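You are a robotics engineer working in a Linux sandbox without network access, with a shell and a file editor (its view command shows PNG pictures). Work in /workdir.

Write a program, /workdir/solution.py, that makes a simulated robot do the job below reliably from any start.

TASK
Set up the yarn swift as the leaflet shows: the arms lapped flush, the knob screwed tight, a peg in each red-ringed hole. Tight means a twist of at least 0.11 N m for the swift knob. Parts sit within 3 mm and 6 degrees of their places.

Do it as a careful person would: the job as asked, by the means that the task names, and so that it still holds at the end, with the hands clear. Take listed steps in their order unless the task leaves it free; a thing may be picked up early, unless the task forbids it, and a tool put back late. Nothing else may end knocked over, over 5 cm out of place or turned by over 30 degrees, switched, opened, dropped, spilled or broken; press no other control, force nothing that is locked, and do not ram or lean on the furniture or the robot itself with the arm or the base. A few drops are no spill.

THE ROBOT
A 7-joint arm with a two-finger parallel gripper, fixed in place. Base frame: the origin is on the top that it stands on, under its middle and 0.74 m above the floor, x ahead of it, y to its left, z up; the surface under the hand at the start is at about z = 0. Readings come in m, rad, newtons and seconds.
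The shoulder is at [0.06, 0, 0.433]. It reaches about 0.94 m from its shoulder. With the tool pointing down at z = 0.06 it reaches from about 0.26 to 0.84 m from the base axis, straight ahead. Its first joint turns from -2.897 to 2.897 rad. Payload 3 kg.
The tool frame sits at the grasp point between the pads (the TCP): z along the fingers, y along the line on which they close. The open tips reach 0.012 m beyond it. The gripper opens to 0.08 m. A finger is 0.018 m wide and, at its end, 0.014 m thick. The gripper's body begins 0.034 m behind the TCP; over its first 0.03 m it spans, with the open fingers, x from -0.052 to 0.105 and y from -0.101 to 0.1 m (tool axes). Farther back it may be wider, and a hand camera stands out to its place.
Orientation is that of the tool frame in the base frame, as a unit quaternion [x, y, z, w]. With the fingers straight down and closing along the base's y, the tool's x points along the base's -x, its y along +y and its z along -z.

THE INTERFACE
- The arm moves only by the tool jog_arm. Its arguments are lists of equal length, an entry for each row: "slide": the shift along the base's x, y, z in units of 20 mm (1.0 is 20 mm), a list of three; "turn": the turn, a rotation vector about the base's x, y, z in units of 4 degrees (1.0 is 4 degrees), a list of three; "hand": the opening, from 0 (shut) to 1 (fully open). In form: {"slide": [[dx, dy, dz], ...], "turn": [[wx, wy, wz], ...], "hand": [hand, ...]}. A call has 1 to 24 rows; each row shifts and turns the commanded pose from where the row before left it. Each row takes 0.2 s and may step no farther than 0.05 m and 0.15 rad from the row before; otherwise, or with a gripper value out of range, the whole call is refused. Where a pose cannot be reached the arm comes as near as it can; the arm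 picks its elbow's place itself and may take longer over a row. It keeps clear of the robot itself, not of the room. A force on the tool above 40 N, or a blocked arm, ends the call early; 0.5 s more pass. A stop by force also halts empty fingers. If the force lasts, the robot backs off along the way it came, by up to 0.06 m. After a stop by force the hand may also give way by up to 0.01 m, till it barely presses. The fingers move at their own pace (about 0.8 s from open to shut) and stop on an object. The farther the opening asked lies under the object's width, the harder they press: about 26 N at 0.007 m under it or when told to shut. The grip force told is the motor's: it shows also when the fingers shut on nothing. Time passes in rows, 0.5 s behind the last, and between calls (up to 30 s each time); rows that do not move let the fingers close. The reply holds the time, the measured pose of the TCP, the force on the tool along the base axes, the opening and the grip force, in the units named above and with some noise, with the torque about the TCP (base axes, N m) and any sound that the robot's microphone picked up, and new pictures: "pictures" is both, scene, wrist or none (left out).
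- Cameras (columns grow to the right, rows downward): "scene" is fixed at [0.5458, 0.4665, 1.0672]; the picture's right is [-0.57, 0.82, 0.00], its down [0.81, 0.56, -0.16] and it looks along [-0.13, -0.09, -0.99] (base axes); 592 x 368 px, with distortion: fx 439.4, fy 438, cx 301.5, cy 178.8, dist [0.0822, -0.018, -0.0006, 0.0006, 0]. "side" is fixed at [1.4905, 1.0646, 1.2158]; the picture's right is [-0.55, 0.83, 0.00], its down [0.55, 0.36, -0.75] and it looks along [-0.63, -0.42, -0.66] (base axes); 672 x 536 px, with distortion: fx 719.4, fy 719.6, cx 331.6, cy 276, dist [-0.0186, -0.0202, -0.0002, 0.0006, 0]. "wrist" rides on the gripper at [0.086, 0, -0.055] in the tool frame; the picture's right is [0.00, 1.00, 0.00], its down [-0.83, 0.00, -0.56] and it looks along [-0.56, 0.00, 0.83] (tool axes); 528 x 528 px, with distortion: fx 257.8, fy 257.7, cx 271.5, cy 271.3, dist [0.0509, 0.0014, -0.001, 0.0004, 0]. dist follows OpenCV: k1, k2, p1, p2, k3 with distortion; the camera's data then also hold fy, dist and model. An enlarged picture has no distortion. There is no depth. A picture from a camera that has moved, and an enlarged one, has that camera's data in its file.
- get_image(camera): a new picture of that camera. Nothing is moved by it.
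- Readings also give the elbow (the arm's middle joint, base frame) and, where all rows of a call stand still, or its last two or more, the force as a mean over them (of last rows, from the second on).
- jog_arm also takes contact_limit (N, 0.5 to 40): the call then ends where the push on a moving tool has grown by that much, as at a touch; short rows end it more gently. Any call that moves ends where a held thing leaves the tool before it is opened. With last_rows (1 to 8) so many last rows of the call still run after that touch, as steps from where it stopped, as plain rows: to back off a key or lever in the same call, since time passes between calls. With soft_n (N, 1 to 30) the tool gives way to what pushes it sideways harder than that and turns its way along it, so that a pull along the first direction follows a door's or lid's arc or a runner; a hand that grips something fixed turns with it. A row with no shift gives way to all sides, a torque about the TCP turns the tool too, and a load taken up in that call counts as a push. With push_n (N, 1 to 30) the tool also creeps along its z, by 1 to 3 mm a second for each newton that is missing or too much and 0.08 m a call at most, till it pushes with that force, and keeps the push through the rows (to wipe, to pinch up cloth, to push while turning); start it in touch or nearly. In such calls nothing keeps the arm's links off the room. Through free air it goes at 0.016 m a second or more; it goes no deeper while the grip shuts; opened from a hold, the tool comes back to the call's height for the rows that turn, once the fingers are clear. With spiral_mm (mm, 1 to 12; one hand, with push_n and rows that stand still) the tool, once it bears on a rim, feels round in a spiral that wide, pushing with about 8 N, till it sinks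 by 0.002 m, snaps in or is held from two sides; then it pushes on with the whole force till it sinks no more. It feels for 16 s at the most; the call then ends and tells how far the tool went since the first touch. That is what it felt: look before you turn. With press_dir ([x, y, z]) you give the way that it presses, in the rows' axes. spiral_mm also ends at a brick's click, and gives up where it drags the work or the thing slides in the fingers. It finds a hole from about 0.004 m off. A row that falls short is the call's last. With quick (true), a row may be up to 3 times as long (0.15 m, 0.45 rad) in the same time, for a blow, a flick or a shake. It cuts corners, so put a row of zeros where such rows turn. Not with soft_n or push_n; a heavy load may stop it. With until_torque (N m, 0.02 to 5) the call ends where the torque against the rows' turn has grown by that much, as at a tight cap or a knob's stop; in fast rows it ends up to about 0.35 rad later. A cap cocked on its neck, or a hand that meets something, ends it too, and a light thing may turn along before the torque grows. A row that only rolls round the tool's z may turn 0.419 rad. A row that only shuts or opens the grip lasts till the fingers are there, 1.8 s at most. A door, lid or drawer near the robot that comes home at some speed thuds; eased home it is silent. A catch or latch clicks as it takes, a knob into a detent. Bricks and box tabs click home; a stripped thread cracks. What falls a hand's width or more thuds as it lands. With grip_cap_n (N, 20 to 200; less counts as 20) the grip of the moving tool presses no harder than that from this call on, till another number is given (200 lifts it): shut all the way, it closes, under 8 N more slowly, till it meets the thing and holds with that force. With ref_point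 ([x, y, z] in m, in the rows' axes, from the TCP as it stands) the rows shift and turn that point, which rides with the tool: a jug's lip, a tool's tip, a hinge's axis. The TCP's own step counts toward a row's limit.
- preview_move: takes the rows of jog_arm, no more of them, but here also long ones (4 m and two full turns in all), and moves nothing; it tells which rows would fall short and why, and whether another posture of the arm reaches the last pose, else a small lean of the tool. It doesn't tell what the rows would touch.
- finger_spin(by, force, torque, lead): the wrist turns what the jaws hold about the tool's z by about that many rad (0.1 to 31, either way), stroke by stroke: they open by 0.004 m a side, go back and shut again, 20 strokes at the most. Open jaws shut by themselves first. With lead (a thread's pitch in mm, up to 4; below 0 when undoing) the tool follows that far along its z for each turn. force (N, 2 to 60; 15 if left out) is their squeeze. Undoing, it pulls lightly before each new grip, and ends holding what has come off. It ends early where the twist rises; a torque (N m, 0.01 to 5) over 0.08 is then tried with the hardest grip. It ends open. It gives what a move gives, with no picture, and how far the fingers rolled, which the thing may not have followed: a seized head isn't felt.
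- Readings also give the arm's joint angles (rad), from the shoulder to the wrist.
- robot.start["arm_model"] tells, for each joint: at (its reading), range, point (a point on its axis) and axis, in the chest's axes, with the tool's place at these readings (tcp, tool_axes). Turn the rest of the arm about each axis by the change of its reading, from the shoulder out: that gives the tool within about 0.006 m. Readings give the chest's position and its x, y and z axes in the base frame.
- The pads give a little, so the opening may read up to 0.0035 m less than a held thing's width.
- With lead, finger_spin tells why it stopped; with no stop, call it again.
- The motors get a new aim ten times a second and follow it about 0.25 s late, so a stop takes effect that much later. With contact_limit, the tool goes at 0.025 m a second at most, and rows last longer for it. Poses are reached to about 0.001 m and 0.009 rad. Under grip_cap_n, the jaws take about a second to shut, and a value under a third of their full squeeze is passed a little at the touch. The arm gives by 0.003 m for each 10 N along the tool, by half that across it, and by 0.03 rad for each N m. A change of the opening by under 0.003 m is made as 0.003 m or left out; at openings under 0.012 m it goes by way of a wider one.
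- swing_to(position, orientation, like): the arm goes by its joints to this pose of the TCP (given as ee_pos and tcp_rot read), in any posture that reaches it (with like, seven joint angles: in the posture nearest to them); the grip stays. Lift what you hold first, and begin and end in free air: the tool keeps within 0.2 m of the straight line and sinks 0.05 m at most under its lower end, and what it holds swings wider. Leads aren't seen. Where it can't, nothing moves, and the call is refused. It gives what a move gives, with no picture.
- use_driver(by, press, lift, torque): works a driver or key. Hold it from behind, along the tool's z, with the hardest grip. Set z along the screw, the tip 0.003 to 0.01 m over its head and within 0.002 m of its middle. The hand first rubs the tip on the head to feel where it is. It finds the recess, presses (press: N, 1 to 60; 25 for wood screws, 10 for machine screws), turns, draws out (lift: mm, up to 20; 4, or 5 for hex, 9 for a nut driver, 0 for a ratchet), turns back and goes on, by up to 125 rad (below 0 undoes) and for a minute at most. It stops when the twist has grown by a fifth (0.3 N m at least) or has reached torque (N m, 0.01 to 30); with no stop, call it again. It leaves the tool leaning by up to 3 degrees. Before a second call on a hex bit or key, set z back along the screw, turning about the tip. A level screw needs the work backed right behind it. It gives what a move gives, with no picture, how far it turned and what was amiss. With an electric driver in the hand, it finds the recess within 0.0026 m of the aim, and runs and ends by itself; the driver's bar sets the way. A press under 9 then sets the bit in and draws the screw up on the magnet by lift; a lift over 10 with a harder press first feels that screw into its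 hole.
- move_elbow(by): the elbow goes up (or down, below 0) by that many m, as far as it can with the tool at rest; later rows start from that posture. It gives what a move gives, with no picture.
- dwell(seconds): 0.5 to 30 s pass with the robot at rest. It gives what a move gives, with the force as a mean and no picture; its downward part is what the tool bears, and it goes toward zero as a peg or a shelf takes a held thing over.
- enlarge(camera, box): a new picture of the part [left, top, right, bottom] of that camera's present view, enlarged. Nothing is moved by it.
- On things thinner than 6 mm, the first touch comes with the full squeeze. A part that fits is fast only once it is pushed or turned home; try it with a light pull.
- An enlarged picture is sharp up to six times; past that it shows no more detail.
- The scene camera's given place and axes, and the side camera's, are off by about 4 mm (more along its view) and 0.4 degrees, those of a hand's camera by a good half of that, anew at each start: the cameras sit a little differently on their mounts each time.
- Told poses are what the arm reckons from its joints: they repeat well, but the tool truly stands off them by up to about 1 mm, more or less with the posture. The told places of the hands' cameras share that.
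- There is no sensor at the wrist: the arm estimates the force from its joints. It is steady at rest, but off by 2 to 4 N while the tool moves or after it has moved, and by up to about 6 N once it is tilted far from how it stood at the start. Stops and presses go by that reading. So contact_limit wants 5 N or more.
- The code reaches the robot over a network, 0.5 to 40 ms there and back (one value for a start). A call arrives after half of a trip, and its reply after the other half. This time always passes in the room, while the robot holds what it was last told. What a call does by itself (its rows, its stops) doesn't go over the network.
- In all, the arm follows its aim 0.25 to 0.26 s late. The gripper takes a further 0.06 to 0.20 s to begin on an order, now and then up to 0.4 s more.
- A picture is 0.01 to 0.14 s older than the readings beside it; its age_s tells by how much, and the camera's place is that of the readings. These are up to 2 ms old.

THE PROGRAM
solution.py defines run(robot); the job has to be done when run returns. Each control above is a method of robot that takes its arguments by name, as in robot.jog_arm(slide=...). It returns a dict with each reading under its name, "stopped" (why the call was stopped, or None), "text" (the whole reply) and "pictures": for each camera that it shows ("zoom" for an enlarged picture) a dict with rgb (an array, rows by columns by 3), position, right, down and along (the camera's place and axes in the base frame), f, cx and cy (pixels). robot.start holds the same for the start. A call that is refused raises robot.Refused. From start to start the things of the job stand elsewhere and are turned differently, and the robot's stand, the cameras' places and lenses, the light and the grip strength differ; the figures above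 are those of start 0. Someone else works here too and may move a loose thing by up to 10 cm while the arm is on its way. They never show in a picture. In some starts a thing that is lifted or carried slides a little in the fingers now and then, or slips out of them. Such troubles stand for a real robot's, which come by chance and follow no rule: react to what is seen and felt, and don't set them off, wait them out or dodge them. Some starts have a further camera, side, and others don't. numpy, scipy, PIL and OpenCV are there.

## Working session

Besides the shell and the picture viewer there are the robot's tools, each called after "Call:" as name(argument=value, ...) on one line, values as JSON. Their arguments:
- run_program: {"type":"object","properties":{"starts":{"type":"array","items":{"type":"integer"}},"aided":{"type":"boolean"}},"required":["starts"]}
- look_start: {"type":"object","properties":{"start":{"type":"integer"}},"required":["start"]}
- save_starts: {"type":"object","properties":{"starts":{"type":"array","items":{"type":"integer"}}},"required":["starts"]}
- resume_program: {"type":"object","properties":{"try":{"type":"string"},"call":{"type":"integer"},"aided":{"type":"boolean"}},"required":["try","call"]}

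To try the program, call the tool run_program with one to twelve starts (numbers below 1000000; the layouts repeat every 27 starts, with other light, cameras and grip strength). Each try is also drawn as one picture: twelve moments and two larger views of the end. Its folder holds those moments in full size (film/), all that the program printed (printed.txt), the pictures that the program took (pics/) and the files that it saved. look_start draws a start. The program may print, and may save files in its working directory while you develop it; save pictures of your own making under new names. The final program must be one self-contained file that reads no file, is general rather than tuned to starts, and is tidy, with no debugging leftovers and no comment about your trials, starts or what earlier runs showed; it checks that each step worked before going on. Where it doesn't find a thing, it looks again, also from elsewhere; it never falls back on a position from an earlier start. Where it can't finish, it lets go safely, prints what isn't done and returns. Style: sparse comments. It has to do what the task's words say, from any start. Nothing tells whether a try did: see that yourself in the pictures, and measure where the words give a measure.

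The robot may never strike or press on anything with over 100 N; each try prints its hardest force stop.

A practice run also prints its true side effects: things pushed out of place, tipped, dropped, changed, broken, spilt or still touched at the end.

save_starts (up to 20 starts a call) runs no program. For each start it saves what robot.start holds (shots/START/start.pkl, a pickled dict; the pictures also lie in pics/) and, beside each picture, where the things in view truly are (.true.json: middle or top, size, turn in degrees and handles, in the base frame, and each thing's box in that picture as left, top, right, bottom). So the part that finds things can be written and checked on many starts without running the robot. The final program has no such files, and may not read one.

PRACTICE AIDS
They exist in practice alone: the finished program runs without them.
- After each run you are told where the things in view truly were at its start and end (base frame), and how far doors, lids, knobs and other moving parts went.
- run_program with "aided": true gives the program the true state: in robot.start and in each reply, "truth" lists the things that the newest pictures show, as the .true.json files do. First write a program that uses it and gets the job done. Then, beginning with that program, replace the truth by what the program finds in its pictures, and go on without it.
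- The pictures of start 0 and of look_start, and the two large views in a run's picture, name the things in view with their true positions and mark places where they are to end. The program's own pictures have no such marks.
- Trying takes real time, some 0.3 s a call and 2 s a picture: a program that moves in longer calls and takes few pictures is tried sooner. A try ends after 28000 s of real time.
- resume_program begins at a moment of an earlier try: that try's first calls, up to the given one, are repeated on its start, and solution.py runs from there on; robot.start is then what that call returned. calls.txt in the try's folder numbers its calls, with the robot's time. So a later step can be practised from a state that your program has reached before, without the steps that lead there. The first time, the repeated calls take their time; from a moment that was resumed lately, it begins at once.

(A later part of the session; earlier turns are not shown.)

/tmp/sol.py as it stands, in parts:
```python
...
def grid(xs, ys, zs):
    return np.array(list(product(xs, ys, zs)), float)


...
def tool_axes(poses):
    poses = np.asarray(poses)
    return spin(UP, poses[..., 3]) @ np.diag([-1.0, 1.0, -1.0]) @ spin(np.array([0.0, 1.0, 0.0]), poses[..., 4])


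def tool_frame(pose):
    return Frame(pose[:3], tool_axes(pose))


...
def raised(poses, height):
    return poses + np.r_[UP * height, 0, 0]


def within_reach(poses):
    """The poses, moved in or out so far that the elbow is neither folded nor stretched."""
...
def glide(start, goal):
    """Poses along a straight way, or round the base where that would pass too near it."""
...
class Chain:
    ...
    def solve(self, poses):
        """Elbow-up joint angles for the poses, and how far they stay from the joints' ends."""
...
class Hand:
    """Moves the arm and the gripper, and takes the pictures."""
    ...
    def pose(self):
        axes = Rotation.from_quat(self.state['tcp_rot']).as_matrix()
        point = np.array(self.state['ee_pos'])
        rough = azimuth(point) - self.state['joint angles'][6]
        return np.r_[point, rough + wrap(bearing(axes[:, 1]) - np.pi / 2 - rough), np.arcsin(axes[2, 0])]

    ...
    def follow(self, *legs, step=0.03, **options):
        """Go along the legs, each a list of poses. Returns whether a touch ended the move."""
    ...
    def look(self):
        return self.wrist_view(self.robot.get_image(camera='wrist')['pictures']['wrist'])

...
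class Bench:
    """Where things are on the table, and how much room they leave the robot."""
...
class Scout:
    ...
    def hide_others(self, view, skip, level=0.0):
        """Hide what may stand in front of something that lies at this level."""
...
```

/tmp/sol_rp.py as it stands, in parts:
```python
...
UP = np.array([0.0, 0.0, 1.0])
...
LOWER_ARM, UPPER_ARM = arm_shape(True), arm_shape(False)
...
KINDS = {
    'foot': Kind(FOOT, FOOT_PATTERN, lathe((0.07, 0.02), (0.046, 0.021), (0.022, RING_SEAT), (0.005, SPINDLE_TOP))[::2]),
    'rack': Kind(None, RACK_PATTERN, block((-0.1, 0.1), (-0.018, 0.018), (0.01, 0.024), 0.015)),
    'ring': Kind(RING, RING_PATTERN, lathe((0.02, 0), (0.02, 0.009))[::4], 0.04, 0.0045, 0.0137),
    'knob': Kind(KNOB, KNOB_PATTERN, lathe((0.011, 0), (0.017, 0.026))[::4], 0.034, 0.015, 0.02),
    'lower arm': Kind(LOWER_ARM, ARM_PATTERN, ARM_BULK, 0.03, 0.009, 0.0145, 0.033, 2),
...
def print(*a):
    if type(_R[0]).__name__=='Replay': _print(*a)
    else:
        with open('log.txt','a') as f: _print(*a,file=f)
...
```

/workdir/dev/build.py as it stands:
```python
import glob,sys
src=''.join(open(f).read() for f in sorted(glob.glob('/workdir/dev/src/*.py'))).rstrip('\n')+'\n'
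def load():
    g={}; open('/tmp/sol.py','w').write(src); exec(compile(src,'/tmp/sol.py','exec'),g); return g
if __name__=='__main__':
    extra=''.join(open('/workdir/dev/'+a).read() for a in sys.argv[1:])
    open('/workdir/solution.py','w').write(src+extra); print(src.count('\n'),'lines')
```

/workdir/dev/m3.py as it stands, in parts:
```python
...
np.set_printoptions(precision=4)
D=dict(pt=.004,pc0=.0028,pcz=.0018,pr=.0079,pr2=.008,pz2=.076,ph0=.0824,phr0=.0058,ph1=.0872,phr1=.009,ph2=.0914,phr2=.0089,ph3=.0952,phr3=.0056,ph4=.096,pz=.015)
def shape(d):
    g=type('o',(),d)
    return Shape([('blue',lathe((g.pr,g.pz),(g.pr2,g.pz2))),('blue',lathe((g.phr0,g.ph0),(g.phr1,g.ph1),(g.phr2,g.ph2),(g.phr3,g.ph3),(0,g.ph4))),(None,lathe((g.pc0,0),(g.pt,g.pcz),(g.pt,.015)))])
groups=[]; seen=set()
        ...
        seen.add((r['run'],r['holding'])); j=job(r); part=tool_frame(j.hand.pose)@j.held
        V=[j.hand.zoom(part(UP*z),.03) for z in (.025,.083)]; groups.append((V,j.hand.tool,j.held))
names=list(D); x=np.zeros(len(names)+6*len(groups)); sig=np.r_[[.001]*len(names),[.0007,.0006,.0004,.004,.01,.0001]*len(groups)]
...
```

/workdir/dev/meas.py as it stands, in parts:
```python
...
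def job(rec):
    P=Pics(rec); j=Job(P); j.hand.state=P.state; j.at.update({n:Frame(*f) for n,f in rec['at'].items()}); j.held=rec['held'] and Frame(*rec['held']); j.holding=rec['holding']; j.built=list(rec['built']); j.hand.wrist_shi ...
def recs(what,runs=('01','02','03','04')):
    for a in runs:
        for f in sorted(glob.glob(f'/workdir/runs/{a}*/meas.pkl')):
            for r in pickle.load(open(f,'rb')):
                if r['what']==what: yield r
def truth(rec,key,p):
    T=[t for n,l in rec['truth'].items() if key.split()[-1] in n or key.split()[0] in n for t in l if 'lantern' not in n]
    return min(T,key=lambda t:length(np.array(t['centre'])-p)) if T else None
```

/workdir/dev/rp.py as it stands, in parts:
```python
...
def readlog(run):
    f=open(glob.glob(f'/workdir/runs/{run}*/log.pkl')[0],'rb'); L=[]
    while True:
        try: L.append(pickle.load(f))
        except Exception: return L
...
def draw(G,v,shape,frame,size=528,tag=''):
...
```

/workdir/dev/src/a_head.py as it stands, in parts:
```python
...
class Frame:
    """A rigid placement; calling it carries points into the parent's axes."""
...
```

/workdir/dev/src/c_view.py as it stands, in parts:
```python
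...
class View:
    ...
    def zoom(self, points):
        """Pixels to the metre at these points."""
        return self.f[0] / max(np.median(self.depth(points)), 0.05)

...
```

View /workdir/view/r.png

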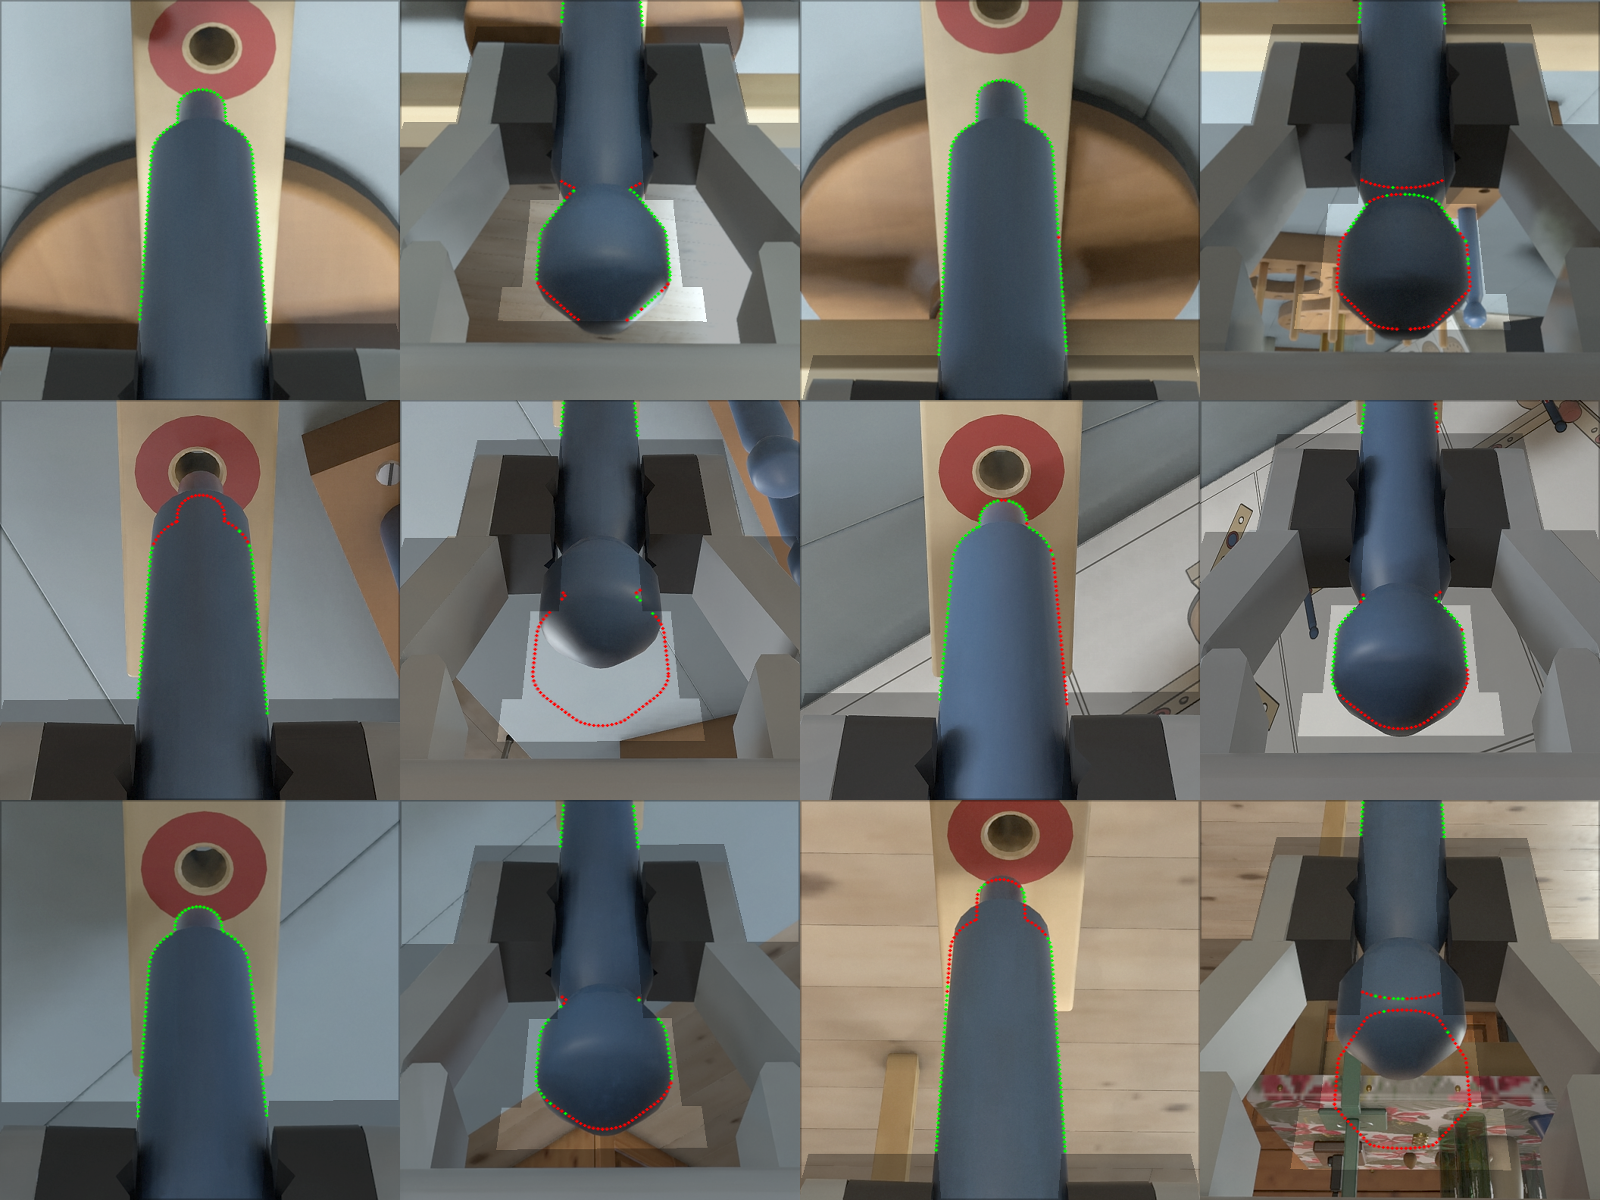

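```bash
cd /workdir/dev; cat > m4.py <<'E'
from meas import *
ims=[]
for r in recs('measure_held',['015_start1']):
    if r['n1'] in (69,92):
        j=job(r); print(r['n1'],truth(r,'arm',j.hand.pose[:3]),j.hand.pose*1000, r['state']['joint angles'])
        for v in (j.hand.zoom((tool_frame(j.hand.pose)@j.held)(UP*.009),.03),j.hand.look()): ims.append(rp.draw(G,v,KINDS[r['holding']].shape,j.hand.tool@j.held,400,str(r['n1'])))
for r in recs('locate',['015_start4']):
    if r['n1'] in (75,):
        j=job(r); f=Frame(*r['at1']['lower arm']); print(j.at['lower arm'].p*1000)
        for v in (j.hand.zoom(f.p,.03),j.hand.look()): ims.append(rp.draw(G,j.hide_others(v,['lower arm']),LOWER_ARM,f,400,str(r['n1'])))
for r in recs('locate',['015_start1']):
    if r['n1'] in (82,):
        j=job(r); f=Frame(*r['at1']['upper arm'])
        for v in (j.hand.zoom(f.p,.03),j.hand.look()): ims.append(rp.draw(G,j.hide_others(v,['upper arm']),UPPER_ARM,f,400,str(r['n1'])))
rp.grid(ims,cols=4)
L=rp.readlog('015_start1')
for k in range(78,93):
    if 'ee_pos' in L[k][2]: print(k,L[k][2]['ee_pos'],L[k][2]['joint angles'],L[k][2]['opening'],L[k][2]['t'])
E
python3 m4.py
```

```text
69 {'name': 'swift arm', 'centre': [0.5, 0.145, 0.106], 'size': [0.38, 0.03, 0.018], 'yaw': -113.0, 'tilt': 0, 'foot_top_z': [0.095, 0.116]} [ 512.6  175.5  110.6 1174.9   -0. ] [-0.38, 0.651, 0.62, 2.318, -0.958, 0.445, -0.131]
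92 {'name': 'swift arm', 'centre': [0.505, 0.143, 0.089], 'size': [0.38, 0.03, 0.018], 'yaw': 157.0, 'tilt': 155, 'foot_top_z': [0.0, 0.178]} [ 530.6  132.4  110.  -394.4    5.5] [-2.058, -0.691, 2.461, 2.295, 1.009, 0.497, -0.031]
[635.2 316.3   0. ]
78 [0.5127, 0.1754, 0.1377] [-0.447, 0.588, 0.702, 2.351, -0.874, 0.483, -0.195] 0.0488 124.7
80 [0.2997, -0.2082, 0.0996] [-0.737, 0.394, -0.185, 2.81, -0.902, -0.094, 0.571] 0.0488 130.1
83 [0.2927, -0.2093, 0.0446] [-0.487, 0.668, -0.384, 2.728, -0.824, -0.319, 0.571] 0.0488 132.3
85 [0.2929, -0.2086, 0.014] [-0.456, 0.799, -0.38, 2.672, -0.757, -0.394, 0.567] 0.0488 134.8
86 [0.2926, -0.2091, 0.0138] [-0.473, 0.796, -0.372, 2.669, -0.77, -0.384, 0.569] 0.0298 135.9
87 [0.2928, -0.2092, 0.0142] [-0.471, 0.796, -0.374, 2.669, -0.768, -0.387, 0.569] 0.0298 137.0
88 [0.2926, -0.209, 0.0446] [-0.504, 0.665, -0.372, 2.73, -0.82, -0.314, 0.562] 0.0298 138.6
89 [0.5313, 0.1333, 0.2601] [-1.627, -0.347, 1.929, 2.402, 0.534, 0.693, 0.288] 0.0298 144.2
90 [0.5306, 0.1324, 0.11] [-2.058, -0.691, 2.461, 2.295, 1.009, 0.497, -0.031] 0.0298 146.1
```

View /workdir/view/r.png

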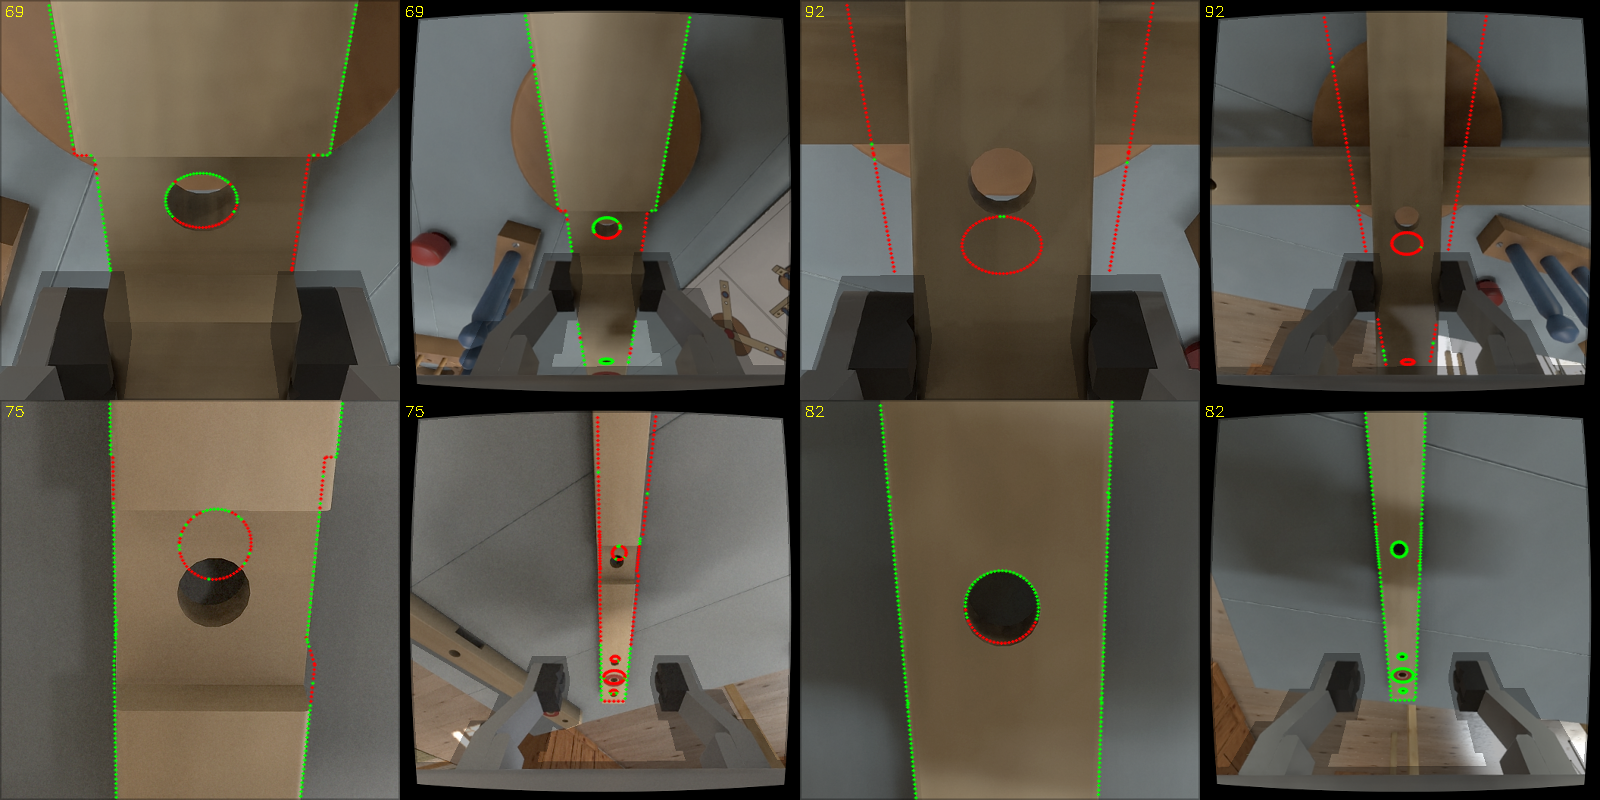

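```bash
cd /workdir/dev; cat > x1.py <<'E'


import pickle,os
def run(robot):
    np.set_printoptions(precision=3,suppress=True,linewidth=200)
    try: print('can read', len(pickle.load(open('/workdir/shots/1/start.pkl','rb'))))
    except Exception as e: print(e)
    h=Hand(robot); b=Bench(h.chain)
    def show(t): print(t,h.state['t'],h.pose,np.array(h.state['joint angles']),h.state['elbow'],[l[:150] for l in h.state['text'].split('\n') if 'reach' in l or 'swing' in l or 'posture' in l])
    def swing(p):
        q=h.chain.solve(p[None])[0][0]
        try: h.state=robot.swing_to(position=p[:3].tolist(),orientation=Rotation.from_matrix(tool_axes(p)).as_quat().tolist(),like=q.tolist())
        except robot.Refused as e: print('refused',e)
        print('want',q)
    A=np.array([0.2926,-0.209,0.1,-0.5777,0]); B=np.array([0.53,0.133,0.32,-0.39,0])
    h.follow(glide(h.pose,within_reach(raised(A,.1))),glide(within_reach(raised(A,.1)),A)); show('A')
    h.state=robot.move_elbow(by=0.3); show('elbow')
    a=within_reach(raised(A,.22))
    h.follow(glide(A,a)); show('a')
    P=glide(a,B)
    for k in range(0,len(P),6): h.follow(P[k:k+6]); show('g')
    h.state=robot.move_elbow(by=0.3); show('elbow')
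    swing(B); show('swing')
    swing(a); show('swing a')
    C=np.array([0.3,0.3,0.36,2.5,0]); swing(C); show('swing c')
    h.follow(glide(C,np.array([0.3,-0.3,0.36,-2,0]))); show('g')
    h.state=robot.move_elbow(by=0.3); show('elbow')
    h.follow(glide(h.pose,np.array([0.55,-0.2,0.3,-2,0]))); show('g')
    swing(h.pose); show('swing')
E
python3 build.py x1.py
```

```text
1213 lines
```

Call:
run_program(starts=[1], aided=true)

```text
start 1: the program ran to its end; ended at 35 s after 16 calls; force stops 0; side effects: none; picture: runs/016_start1/film.png
truly, at the start (base frame, m): swift foot middle [0.563, 0.069, 0.041], turned -87.0 degrees; thrust ring middle [0.653, 0.329, 0.005], turned 136.0 degrees; swift arm middle [0.346, -0.088, 0.009], turned 123.0 degrees; swift arm middle [0.265, -0.192, 0.009], turned 147.0 degrees; yarn peg middle [0.631, 0.207, 0.057], turned 45.0 degrees; yarn peg middle [0.663, 0.239, 0.057], turned 45.0 degrees; yarn peg middle [0.695, 0.271, 0.057], turned 45.0 degrees; yarn peg middle [0.726, 0.303, 0.057], turned 45.0 degrees; swift knob middle [0.717, 0.17, 0.014], turned 177.0 degrees
truly, at the end (base frame, m): swift foot middle [0.563, 0.069, 0.041], turned -87.0 degrees; thrust ring middle [0.653, 0.329, 0.005], turned 136.0 degrees; swift arm middle [0.346, -0.088, 0.009], turned 123.0 degrees; swift arm middle [0.265, -0.192, 0.009], turned 147.0 degrees; yarn peg middle [0.631, 0.207, 0.057], turned 45.0 degrees; yarn peg middle [0.663, 0.239, 0.057], turned 45.0 degrees; yarn peg middle [0.695, 0.271, 0.057], turned 45.0 degrees; yarn peg middle [0.726, 0.303, 0.057], turned 45.0 degrees; swift knob middle [0.717, 0.17, 0.014], turned 177.0 degrees
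can read 15
A 3.6 [ 0.292 -0.209  0.1   -0.58   0.002] [-0.374  0.407 -0.072  2.733  1.386  0.028 -1.246] [0.2441, -0.079, 0.6909] []
elbow 5.2 [ 0.292 -0.209  0.1   -0.58   0.002] [-0.747  0.384  0.19   2.847  0.738 -0.108 -0.726] [0.212, -0.1201, 0.696] ['out of reach, approached as far as the arm can: row 1']
a 7.7 [ 0.294 -0.21   0.32  -0.58  -0.002] [-0.326 -0.623 -0.473  2.925 -0.372  0.82   0.119] [-0.0699, 0.0041, 0.7331] []
g 9.4 [ 0.349 -0.129  0.32  -0.458  0.002] [-0.133 -0.583 -0.332  2.923 -0.253  0.794  0.223] [-0.0521, -0.0121, 0.74] []
g 11.1 [ 0.418 -0.03   0.32  -0.352 -0.002] [ 0.086 -0.41  -0.185  2.808 -0.105  0.738  0.346] [0.01, -0.02, 0.7549] []
g 12.8 [ 0.485  0.068  0.32  -0.354 -0.   ] [ 0.208 -0.178 -0.049  2.59  -0.014  0.73   0.524] [0.086, 0.0012, 0.7592] []
g 14.3 [ 0.529  0.132  0.32  -0.387 -0.001] [ 0.257 -0.017  0.019  2.405 -0.003  0.756  0.663] [0.1341, 0.0212, 0.7499] []
elbow 15.1 [ 0.529  0.132  0.32  -0.387 -0.001] [ 0.257 -0.017  0.019  2.405 -0.002  0.756  0.663] [0.1341, 0.0212, 0.7499] ['out of reach, approached as far as the arm can: row 1']
want [ 0.275 -0.016  0.     2.403  0.     0.755  0.666]
swing 15.8 [ 0.53   0.133  0.32  -0.387 -0.001] [ 0.257 -0.014  0.019  2.4   -0.002  0.757  0.665] [0.1349, 0.021, 0.7498] []
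want [-0.732 -0.571  0.     2.937  0.     0.776 -0.154]
swing a 18.2 [ 0.293 -0.21   0.32  -0.574  0.001] [-0.719 -0.571 -0.019  2.937 -0.012  0.777 -0.152] [-0.0181, 0.0659, 0.7431] []
want [ 0.895 -0.403  0.     2.687  0.     0.857 -1.604]
swing c 21.5 [0.299 0.3   0.36  2.499 0.003] [ 0.88  -0.403  0.017  2.688  0.005  0.859 -1.606] [0.0279, -0.036, 0.756] []
g 30.5 [ 0.3   -0.299  0.359 -2.003  0.004] [-0.895 -0.4    0.     2.686  0.002  0.859  1.105] [0.0311, 0.0371, 0.7561] []
elbow 31.3 [ 0.3   -0.299  0.359 -2.003  0.004] [-0.895 -0.4    0.     2.686  0.     0.859  1.105] [0.0311, 0.0371, 0.7561] ['out of reach, approached as far as the arm can: row 1']
g 34.2 [ 0.55  -0.2    0.3   -1.996 -0.001] [-0.644  0.133  0.258  2.274 -0.049  0.742  1.642] [0.1691, -0.0559, 0.7359] []
want [-0.388  0.127  0.     2.276 -0.001  0.738  1.609]
swing 35.4 [ 0.55  -0.2    0.3   -1.996 -0.001] [-0.396  0.129  0.009  2.276 -0.002  0.74   1.607] [0.1729, -0.0469, 0.7359] []
```

```bash
cd /workdir/dev; sed -i "s/('blue',lathe((g.phr0/(None,lathe((g.phr0/; s/(g.phr3,g.ph3),(0,g.ph4)/(g.phr3,g.ph3),(g.phr4,g.ph4),(0,g.ph5)/; s/ph3=.0952,phr3=.0056,ph4=.096/ph3=.0945,phr3=.007,ph4=.096,phr4=.005,ph5=.096/; s/groups.append((V,j.hand.tool,j.held))/groups+=[(V,j.hand.tool,j.held)]*(len(seen) not in (6,14))/" m3.py; sed -i "s/^rp.grid.*/rp.grid([rp.draw(G,groups[k][0][1],*one(x,k),300) for k in range(len(groups))],cols=5)/" m3.py; python3 m3.py | head -7
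```

```text
0.002 0.38572179861539124
0.0015 0.2392585256672252
0.001 0.22042761651339807
0.001 0.22470596543606208
0.0007 0.21573101227146213
0.0005 0.2187222386381648
{'pt': 0.00404, 'pc0': 0.0028, 'pcz': 0.00106, 'pr': 0.008, 'pr2': 0.00804, 'pz2': 0.07591, 'ph0': 0.08224, 'phr0': 0.00554, 'ph1': 0.08729, 'phr1': 0.00902, 'ph2': 0.0926, 'phr2': 0.00897, 'ph3': 0.09397, 'phr3': 0.0081, 'ph4': 0.09739, 'phr4': 0.00307, 'ph5': 0.096, 'pz': 0.01486}
```

View /workdir/view/r.png

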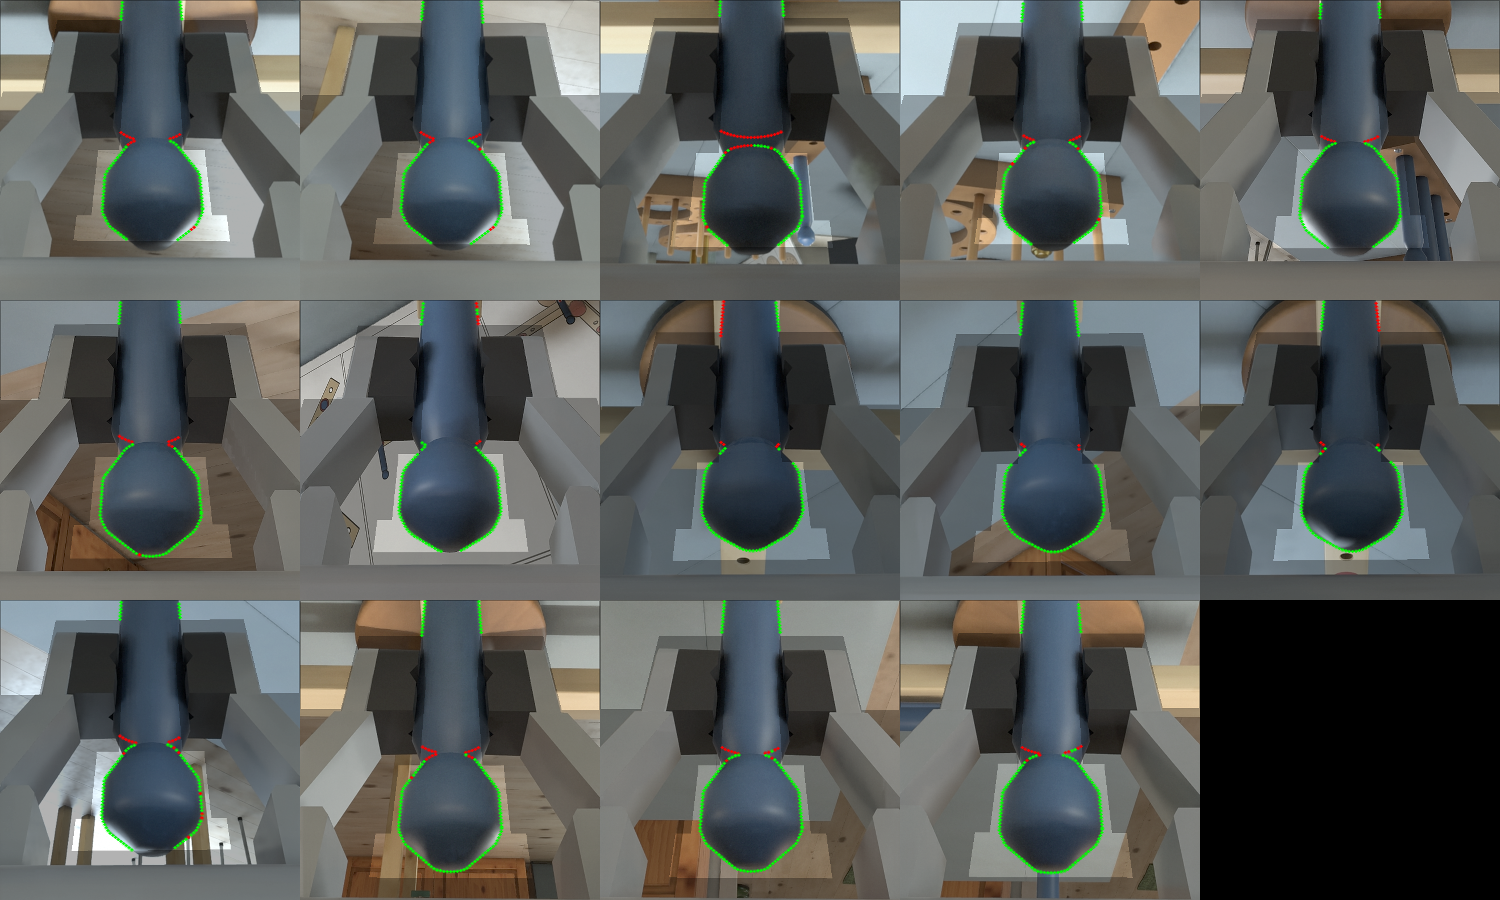

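```bash
cd /workdir/dev; ls; wc -l src/*.py; cat src/a_head.py src/b_parts.py
```

```text
build.py
c1.py
c2.py
c3.py
d1.py
d2.py
data.py
dbg.py
dims.py
e1.py
e2.py
e3.py
e4.py
e5.py
e6.py
e7.py
e8.py
harvest.py
lib0.py
logsheet.py
m1.py
m2.py
m3.py
m4.py
meas.py
montage.py
rp.py
sheet.py
src
sub.py
t1.py
t2.py
t3.py
t4.py
t5.py
t6.py
view
vis0.py
x1.py
   78 src/a_head.py
  103 src/b_parts.py
  226 src/c_view.py
  126 src/d_body.py
  115 src/e_hand.py
   85 src/f_bench.py
  248 src/g_scout.py
  232 src/h_job.py
 1213 total
"""Sets up the yarn swift: thrust ring, two lapped arms, knob and four pegs on the foot."""
from copy import copy
from itertools import product

import cv2
import numpy as np
from scipy.ndimage import maximum_filter1d
from scipy.spatial import Delaunay, cKDTree
from scipy.spatial.transform import Rotation

UP = np.array([0.0, 0.0, 1.0])
FLAT = np.array([1.0, 1.0, 0.0])
SHOULDER = np.array([0.06, 0.0, 0.433])


class Trouble(Exception):
    """A step that could not be done."""


class Dropped(Trouble):
    """The held part has left the fingers."""


# ---------------------------------------------------------------- geometry

def turn(vector):
    return Rotation.from_rotvec(vector).as_matrix()


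def heading(angle):
    return np.array([np.cos(angle), np.sin(angle), 0.0])


def bearing(vector):
    return np.arctan2(vector[..., 1], vector[..., 0])


def wrap(angle, period=2 * np.pi):
    return (angle + period / 2) % period - period / 2


def length(vector):
    return np.linalg.norm(vector, axis=-1)


def ramp(x, zero, one):
    return np.clip((x - zero) / (one - zero), 0, 1)


class Frame:
    """A rigid placement; calling it carries points into the parent's axes."""

    def __init__(self, p=(0, 0, 0), R=np.eye(3)):
        self.p, self.R = np.array(p, float), np.array(R, float)

    def __call__(self, points):
        return np.asarray(points) @ self.R.T + self.p

    def __matmul__(self, other):
        return Frame(self(other.p), self.R @ other.R)

    def inverse(self):
        return Frame(-self.p @ self.R, self.R.T)


def upright(p, yaw=0.0):
    return Frame(p, turn(UP * yaw))


def lathe(*profile, at=0.0):
    angles = np.arange(48) * np.pi / 24
    return np.array([(at + r * np.cos(a), r * np.sin(a), z) for r, z in profile for a in angles])


def block(xs, ys, zs, pitch=np.inf):
    spans = [np.linspace(a, b, max(2, int(np.ceil(abs(b - a) / pitch)) + 1)) for a, b in (xs, ys, zs)]
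    return np.array(list(product(*spans)))


# ---------------------------------------------------------------- the kit

class Shape:
    """Convex pieces, each with its colour: solids make the outline, marks lie on them."""

    def __init__(self, solids, marks=()):
        self.solids, self.marks = list(solids), list(marks)


class Pattern:
    """Spots that must (1), should (0.5) or must not (-1) show a colour, and the turns to try."""

    def __init__(self, terms, period=0.0, turns=1):
        self.terms, self.yaws = terms, np.arange(turns) * period / turns


def circle(radius, z, at=0.0, every=4):
    return lathe((radius, z), at=at)[::every]


def grid(xs, ys, zs):
    return np.array(list(product(xs, ys, zs)), float)


def arm_shape(notch_up):
    width, face = (-0.0149, 0.0149), 0.009 if notch_up else 0.018
    return Shape([('wood', block((-0.19, -0.015), width, (0, 0.018), 0.02)),
                  ('wood', block((0.015, 0.19), width, (0, 0.018), 0.02)),
                  ('wood', block((-0.015, 0.015), width, (face - 0.009, face)))],
                 [(None, lathe((0.0053, face)))]
                 + [('red', lathe((0.0119, 0.0186), at=x)) for x in (-PEG_RADIUS, PEG_RADIUS)]
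                 + [(None, lathe((0.0043, 0.018), at=x)) for x in (-0.17, -0.11, 0.11, 0.17)])


def board(xs, heights):
    """Points on the leaning leaflet, from the middle of its lower edge."""
    return np.array([(x, 0.585 * z, z) for x in xs for z in heights])


PEG_RADIUS, LEAFLET_TOP = 0.14, 0.265
RING_SEAT, ARM_SEAT, CROSS_TOP, KNOB_SEAT, SPINDLE_TOP = 0.040, 0.049, 0.067, 0.068, 0.082
TENON, RACK_SEAT = 0.015, 0.009
RACK_SLOTS = (-0.0675, -0.0225, 0.0225, 0.0675)
THREAD_PITCH_MM, KNOB_TORQUE = 1.25, 0.2

FOOT = Shape([('wood', lathe((0.0702, 0.0084), (0.0699, 0.018), (0.0674, 0.0208))),
              ('wood', lathe((0.022, 0.03), (0.022, RING_SEAT)))])
RING = Shape([('brass', lathe((0.019, 0), (0.02, 0.001), (0.02, 0.008), (0.019, 0.009)))],
             [(None, lathe((0.0056, 0.009)))])
KNOB = Shape([('red', lathe((0.011, 0.005), (0.017, 0.0078), (0.017, 0.0223), (0.016, 0.0252), (0.0148, 0.0263))),
              ('red', lathe((0.0112, 0), (0.0112, 0.008)))])
PEG = Shape([('blue', lathe((0.0079, TENON), (0.008, 0.076))),
             ('blue', lathe((0.0058, 0.0824), (0.009, 0.0872), (0.0089, 0.0914), (0.0056, 0.0952), (0, 0.096))),
             (None, lathe((0.0028, 0), (0.004, 0.0018), (0.004, TENON)))])
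SEATED_PEG = Shape(PEG.solids[:2])
LOWER_ARM, UPPER_ARM = arm_shape(True), arm_shape(False)
RED_RING = Shape([('red', lathe((0.0119, 0.0006)))])
LEAFLET = Shape([('paper', board((-0.21, 0.21), (0, LEAFLET_TOP)))])

FOOT_PATTERN = Pattern([('dark wood', 1, np.vstack([circle(r, 0.024, every=3) for r in (0.035, 0.05, 0.06)])),
                        ('dark wood', -1, circle(0.08, 0.014, every=2)),
                        ('table', 0.5, circle(0.088, 0.01, every=2))])
RING_PATTERN = Pattern([('brass', 1, circle(0.015, 0.009)), ('brass', -1, circle(0.027, 0.005))])
KNOB_PATTERN = Pattern([('red', 1, circle(0.011, 0.018)), ('red', 1, circle(0.002, 0.018, every=12)),
                        ('red', -1, circle(0.03, 0.014)), ('table', 0.5, circle(0.034, 0.014))])
ARM_PATTERN = Pattern([('wood', 1, grid([-0.182, -0.09, -0.06, -0.03, 0.03, 0.06, 0.09, 0.182], [-0.008, 0.008], [0.018])),
                       ('dark wood', -1, grid([-0.09, -0.05, 0.05, 0.09], [0], [0.018])),
                       ('reddish', 1, np.vstack([circle(0.008, 0.018, x, 8) for x in (-PEG_RADIUS, PEG_RADIUS)])),
                       ('table', 1, grid(np.linspace(-0.18, 0.18, 7), [-0.028, 0.028], [0.009]))], np.pi, 120)
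RACK_PATTERN = Pattern([('blue', 1, grid(RACK_SLOTS, [0], [0.035, 0.055, 0.075, 0.097])),
                        ('table', -1, grid(np.linspace(-0.09, 0.09, 7), [-0.01, 0.01], [0.024]))], np.pi, 60)
LEAFLET_PATTERN = Pattern([('paper', 1, board(np.linspace(-0.195, 0.195, 9), [0.015, 0.07, 0.13, 0.19, 0.25])),
                           ('bare', -1, board(np.linspace(-0.195, 0.195, 9), [0.015, 0.07, 0.13, 0.19, 0.25])),
                           ('paper', -1, np.vstack([board([-0.23, 0.23], [0.015, 0.07, 0.13, 0.19, 0.25]),
                                                    board(np.linspace(-0.195, 0.195, 5), [0.285])])),
                           ('bare', 1, grid(np.linspace(-0.195, 0.195, 9), [-0.018], [0]))], 2 * np.pi, 120)



class Kind:
    """A part's looks and bulk; it is gripped across `width`, aiming at `middle`, from `height`."""

    def __init__(self, shape, pattern, bulk, width=0.0, middle=0.0, height=0.0, offset=0.0, turns=24):
        self.shape, self.pattern, self.bulk = shape, pattern, bulk
        self.width, self.middle, self.height, self.offset, self.turns = width, middle, height, offset, turns


ARM_BULK = block((-0.19, 0.19), (-0.015, 0.015), (0, 0.018), 0.018)
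PEG_BULK = lathe(*[(0.009, z) for z in (0.015, 0.035, 0.055, 0.075, 0.093)])[::6]
LEAFLET_BULK = np.vstack([board(np.linspace(-0.21, 0.21, 18), np.linspace(0, LEAFLET_TOP, 12)),
                          block((-0.21, 0.21), (0.193, 0.193), (0, 0.2), 0.05)])
ARMS, PEGS = ('lower arm', 'upper arm'), ('peg 1', 'peg 2', 'peg 3', 'peg 4')
HUBS = {'lower arm': Shape([], LOWER_ARM.marks[:1]), 'upper arm': Shape([], UPPER_ARM.marks[:1])}
KINDS = {
    'foot': Kind(FOOT, FOOT_PATTERN, lathe((0.07, 0.02), (0.046, 0.021), (0.022, RING_SEAT), (0.005, SPINDLE_TOP))[::2]),
    'rack': Kind(None, RACK_PATTERN, block((-0.1, 0.1), (-0.018, 0.018), (0.01, 0.024), 0.015)),
    'ring': Kind(RING, RING_PATTERN, lathe((0.02, 0), (0.02, 0.009))[::4], 0.04, 0.0045, 0.0137),
    'knob': Kind(KNOB, KNOB_PATTERN, lathe((0.011, 0), (0.017, 0.026))[::4], 0.034, 0.015, 0.02),
    'lower arm': Kind(LOWER_ARM, ARM_PATTERN, ARM_BULK, 0.03, 0.009, 0.0145, 0.033, 2),
    'upper arm': Kind(UPPER_ARM, ARM_PATTERN, ARM_BULK, 0.03, 0.009, 0.0145, 0.033, 2),
    **dict.fromkeys(PEGS, Kind(PEG, None, PEG_BULK, 0.016, 0.069, 0.069)),
}
```

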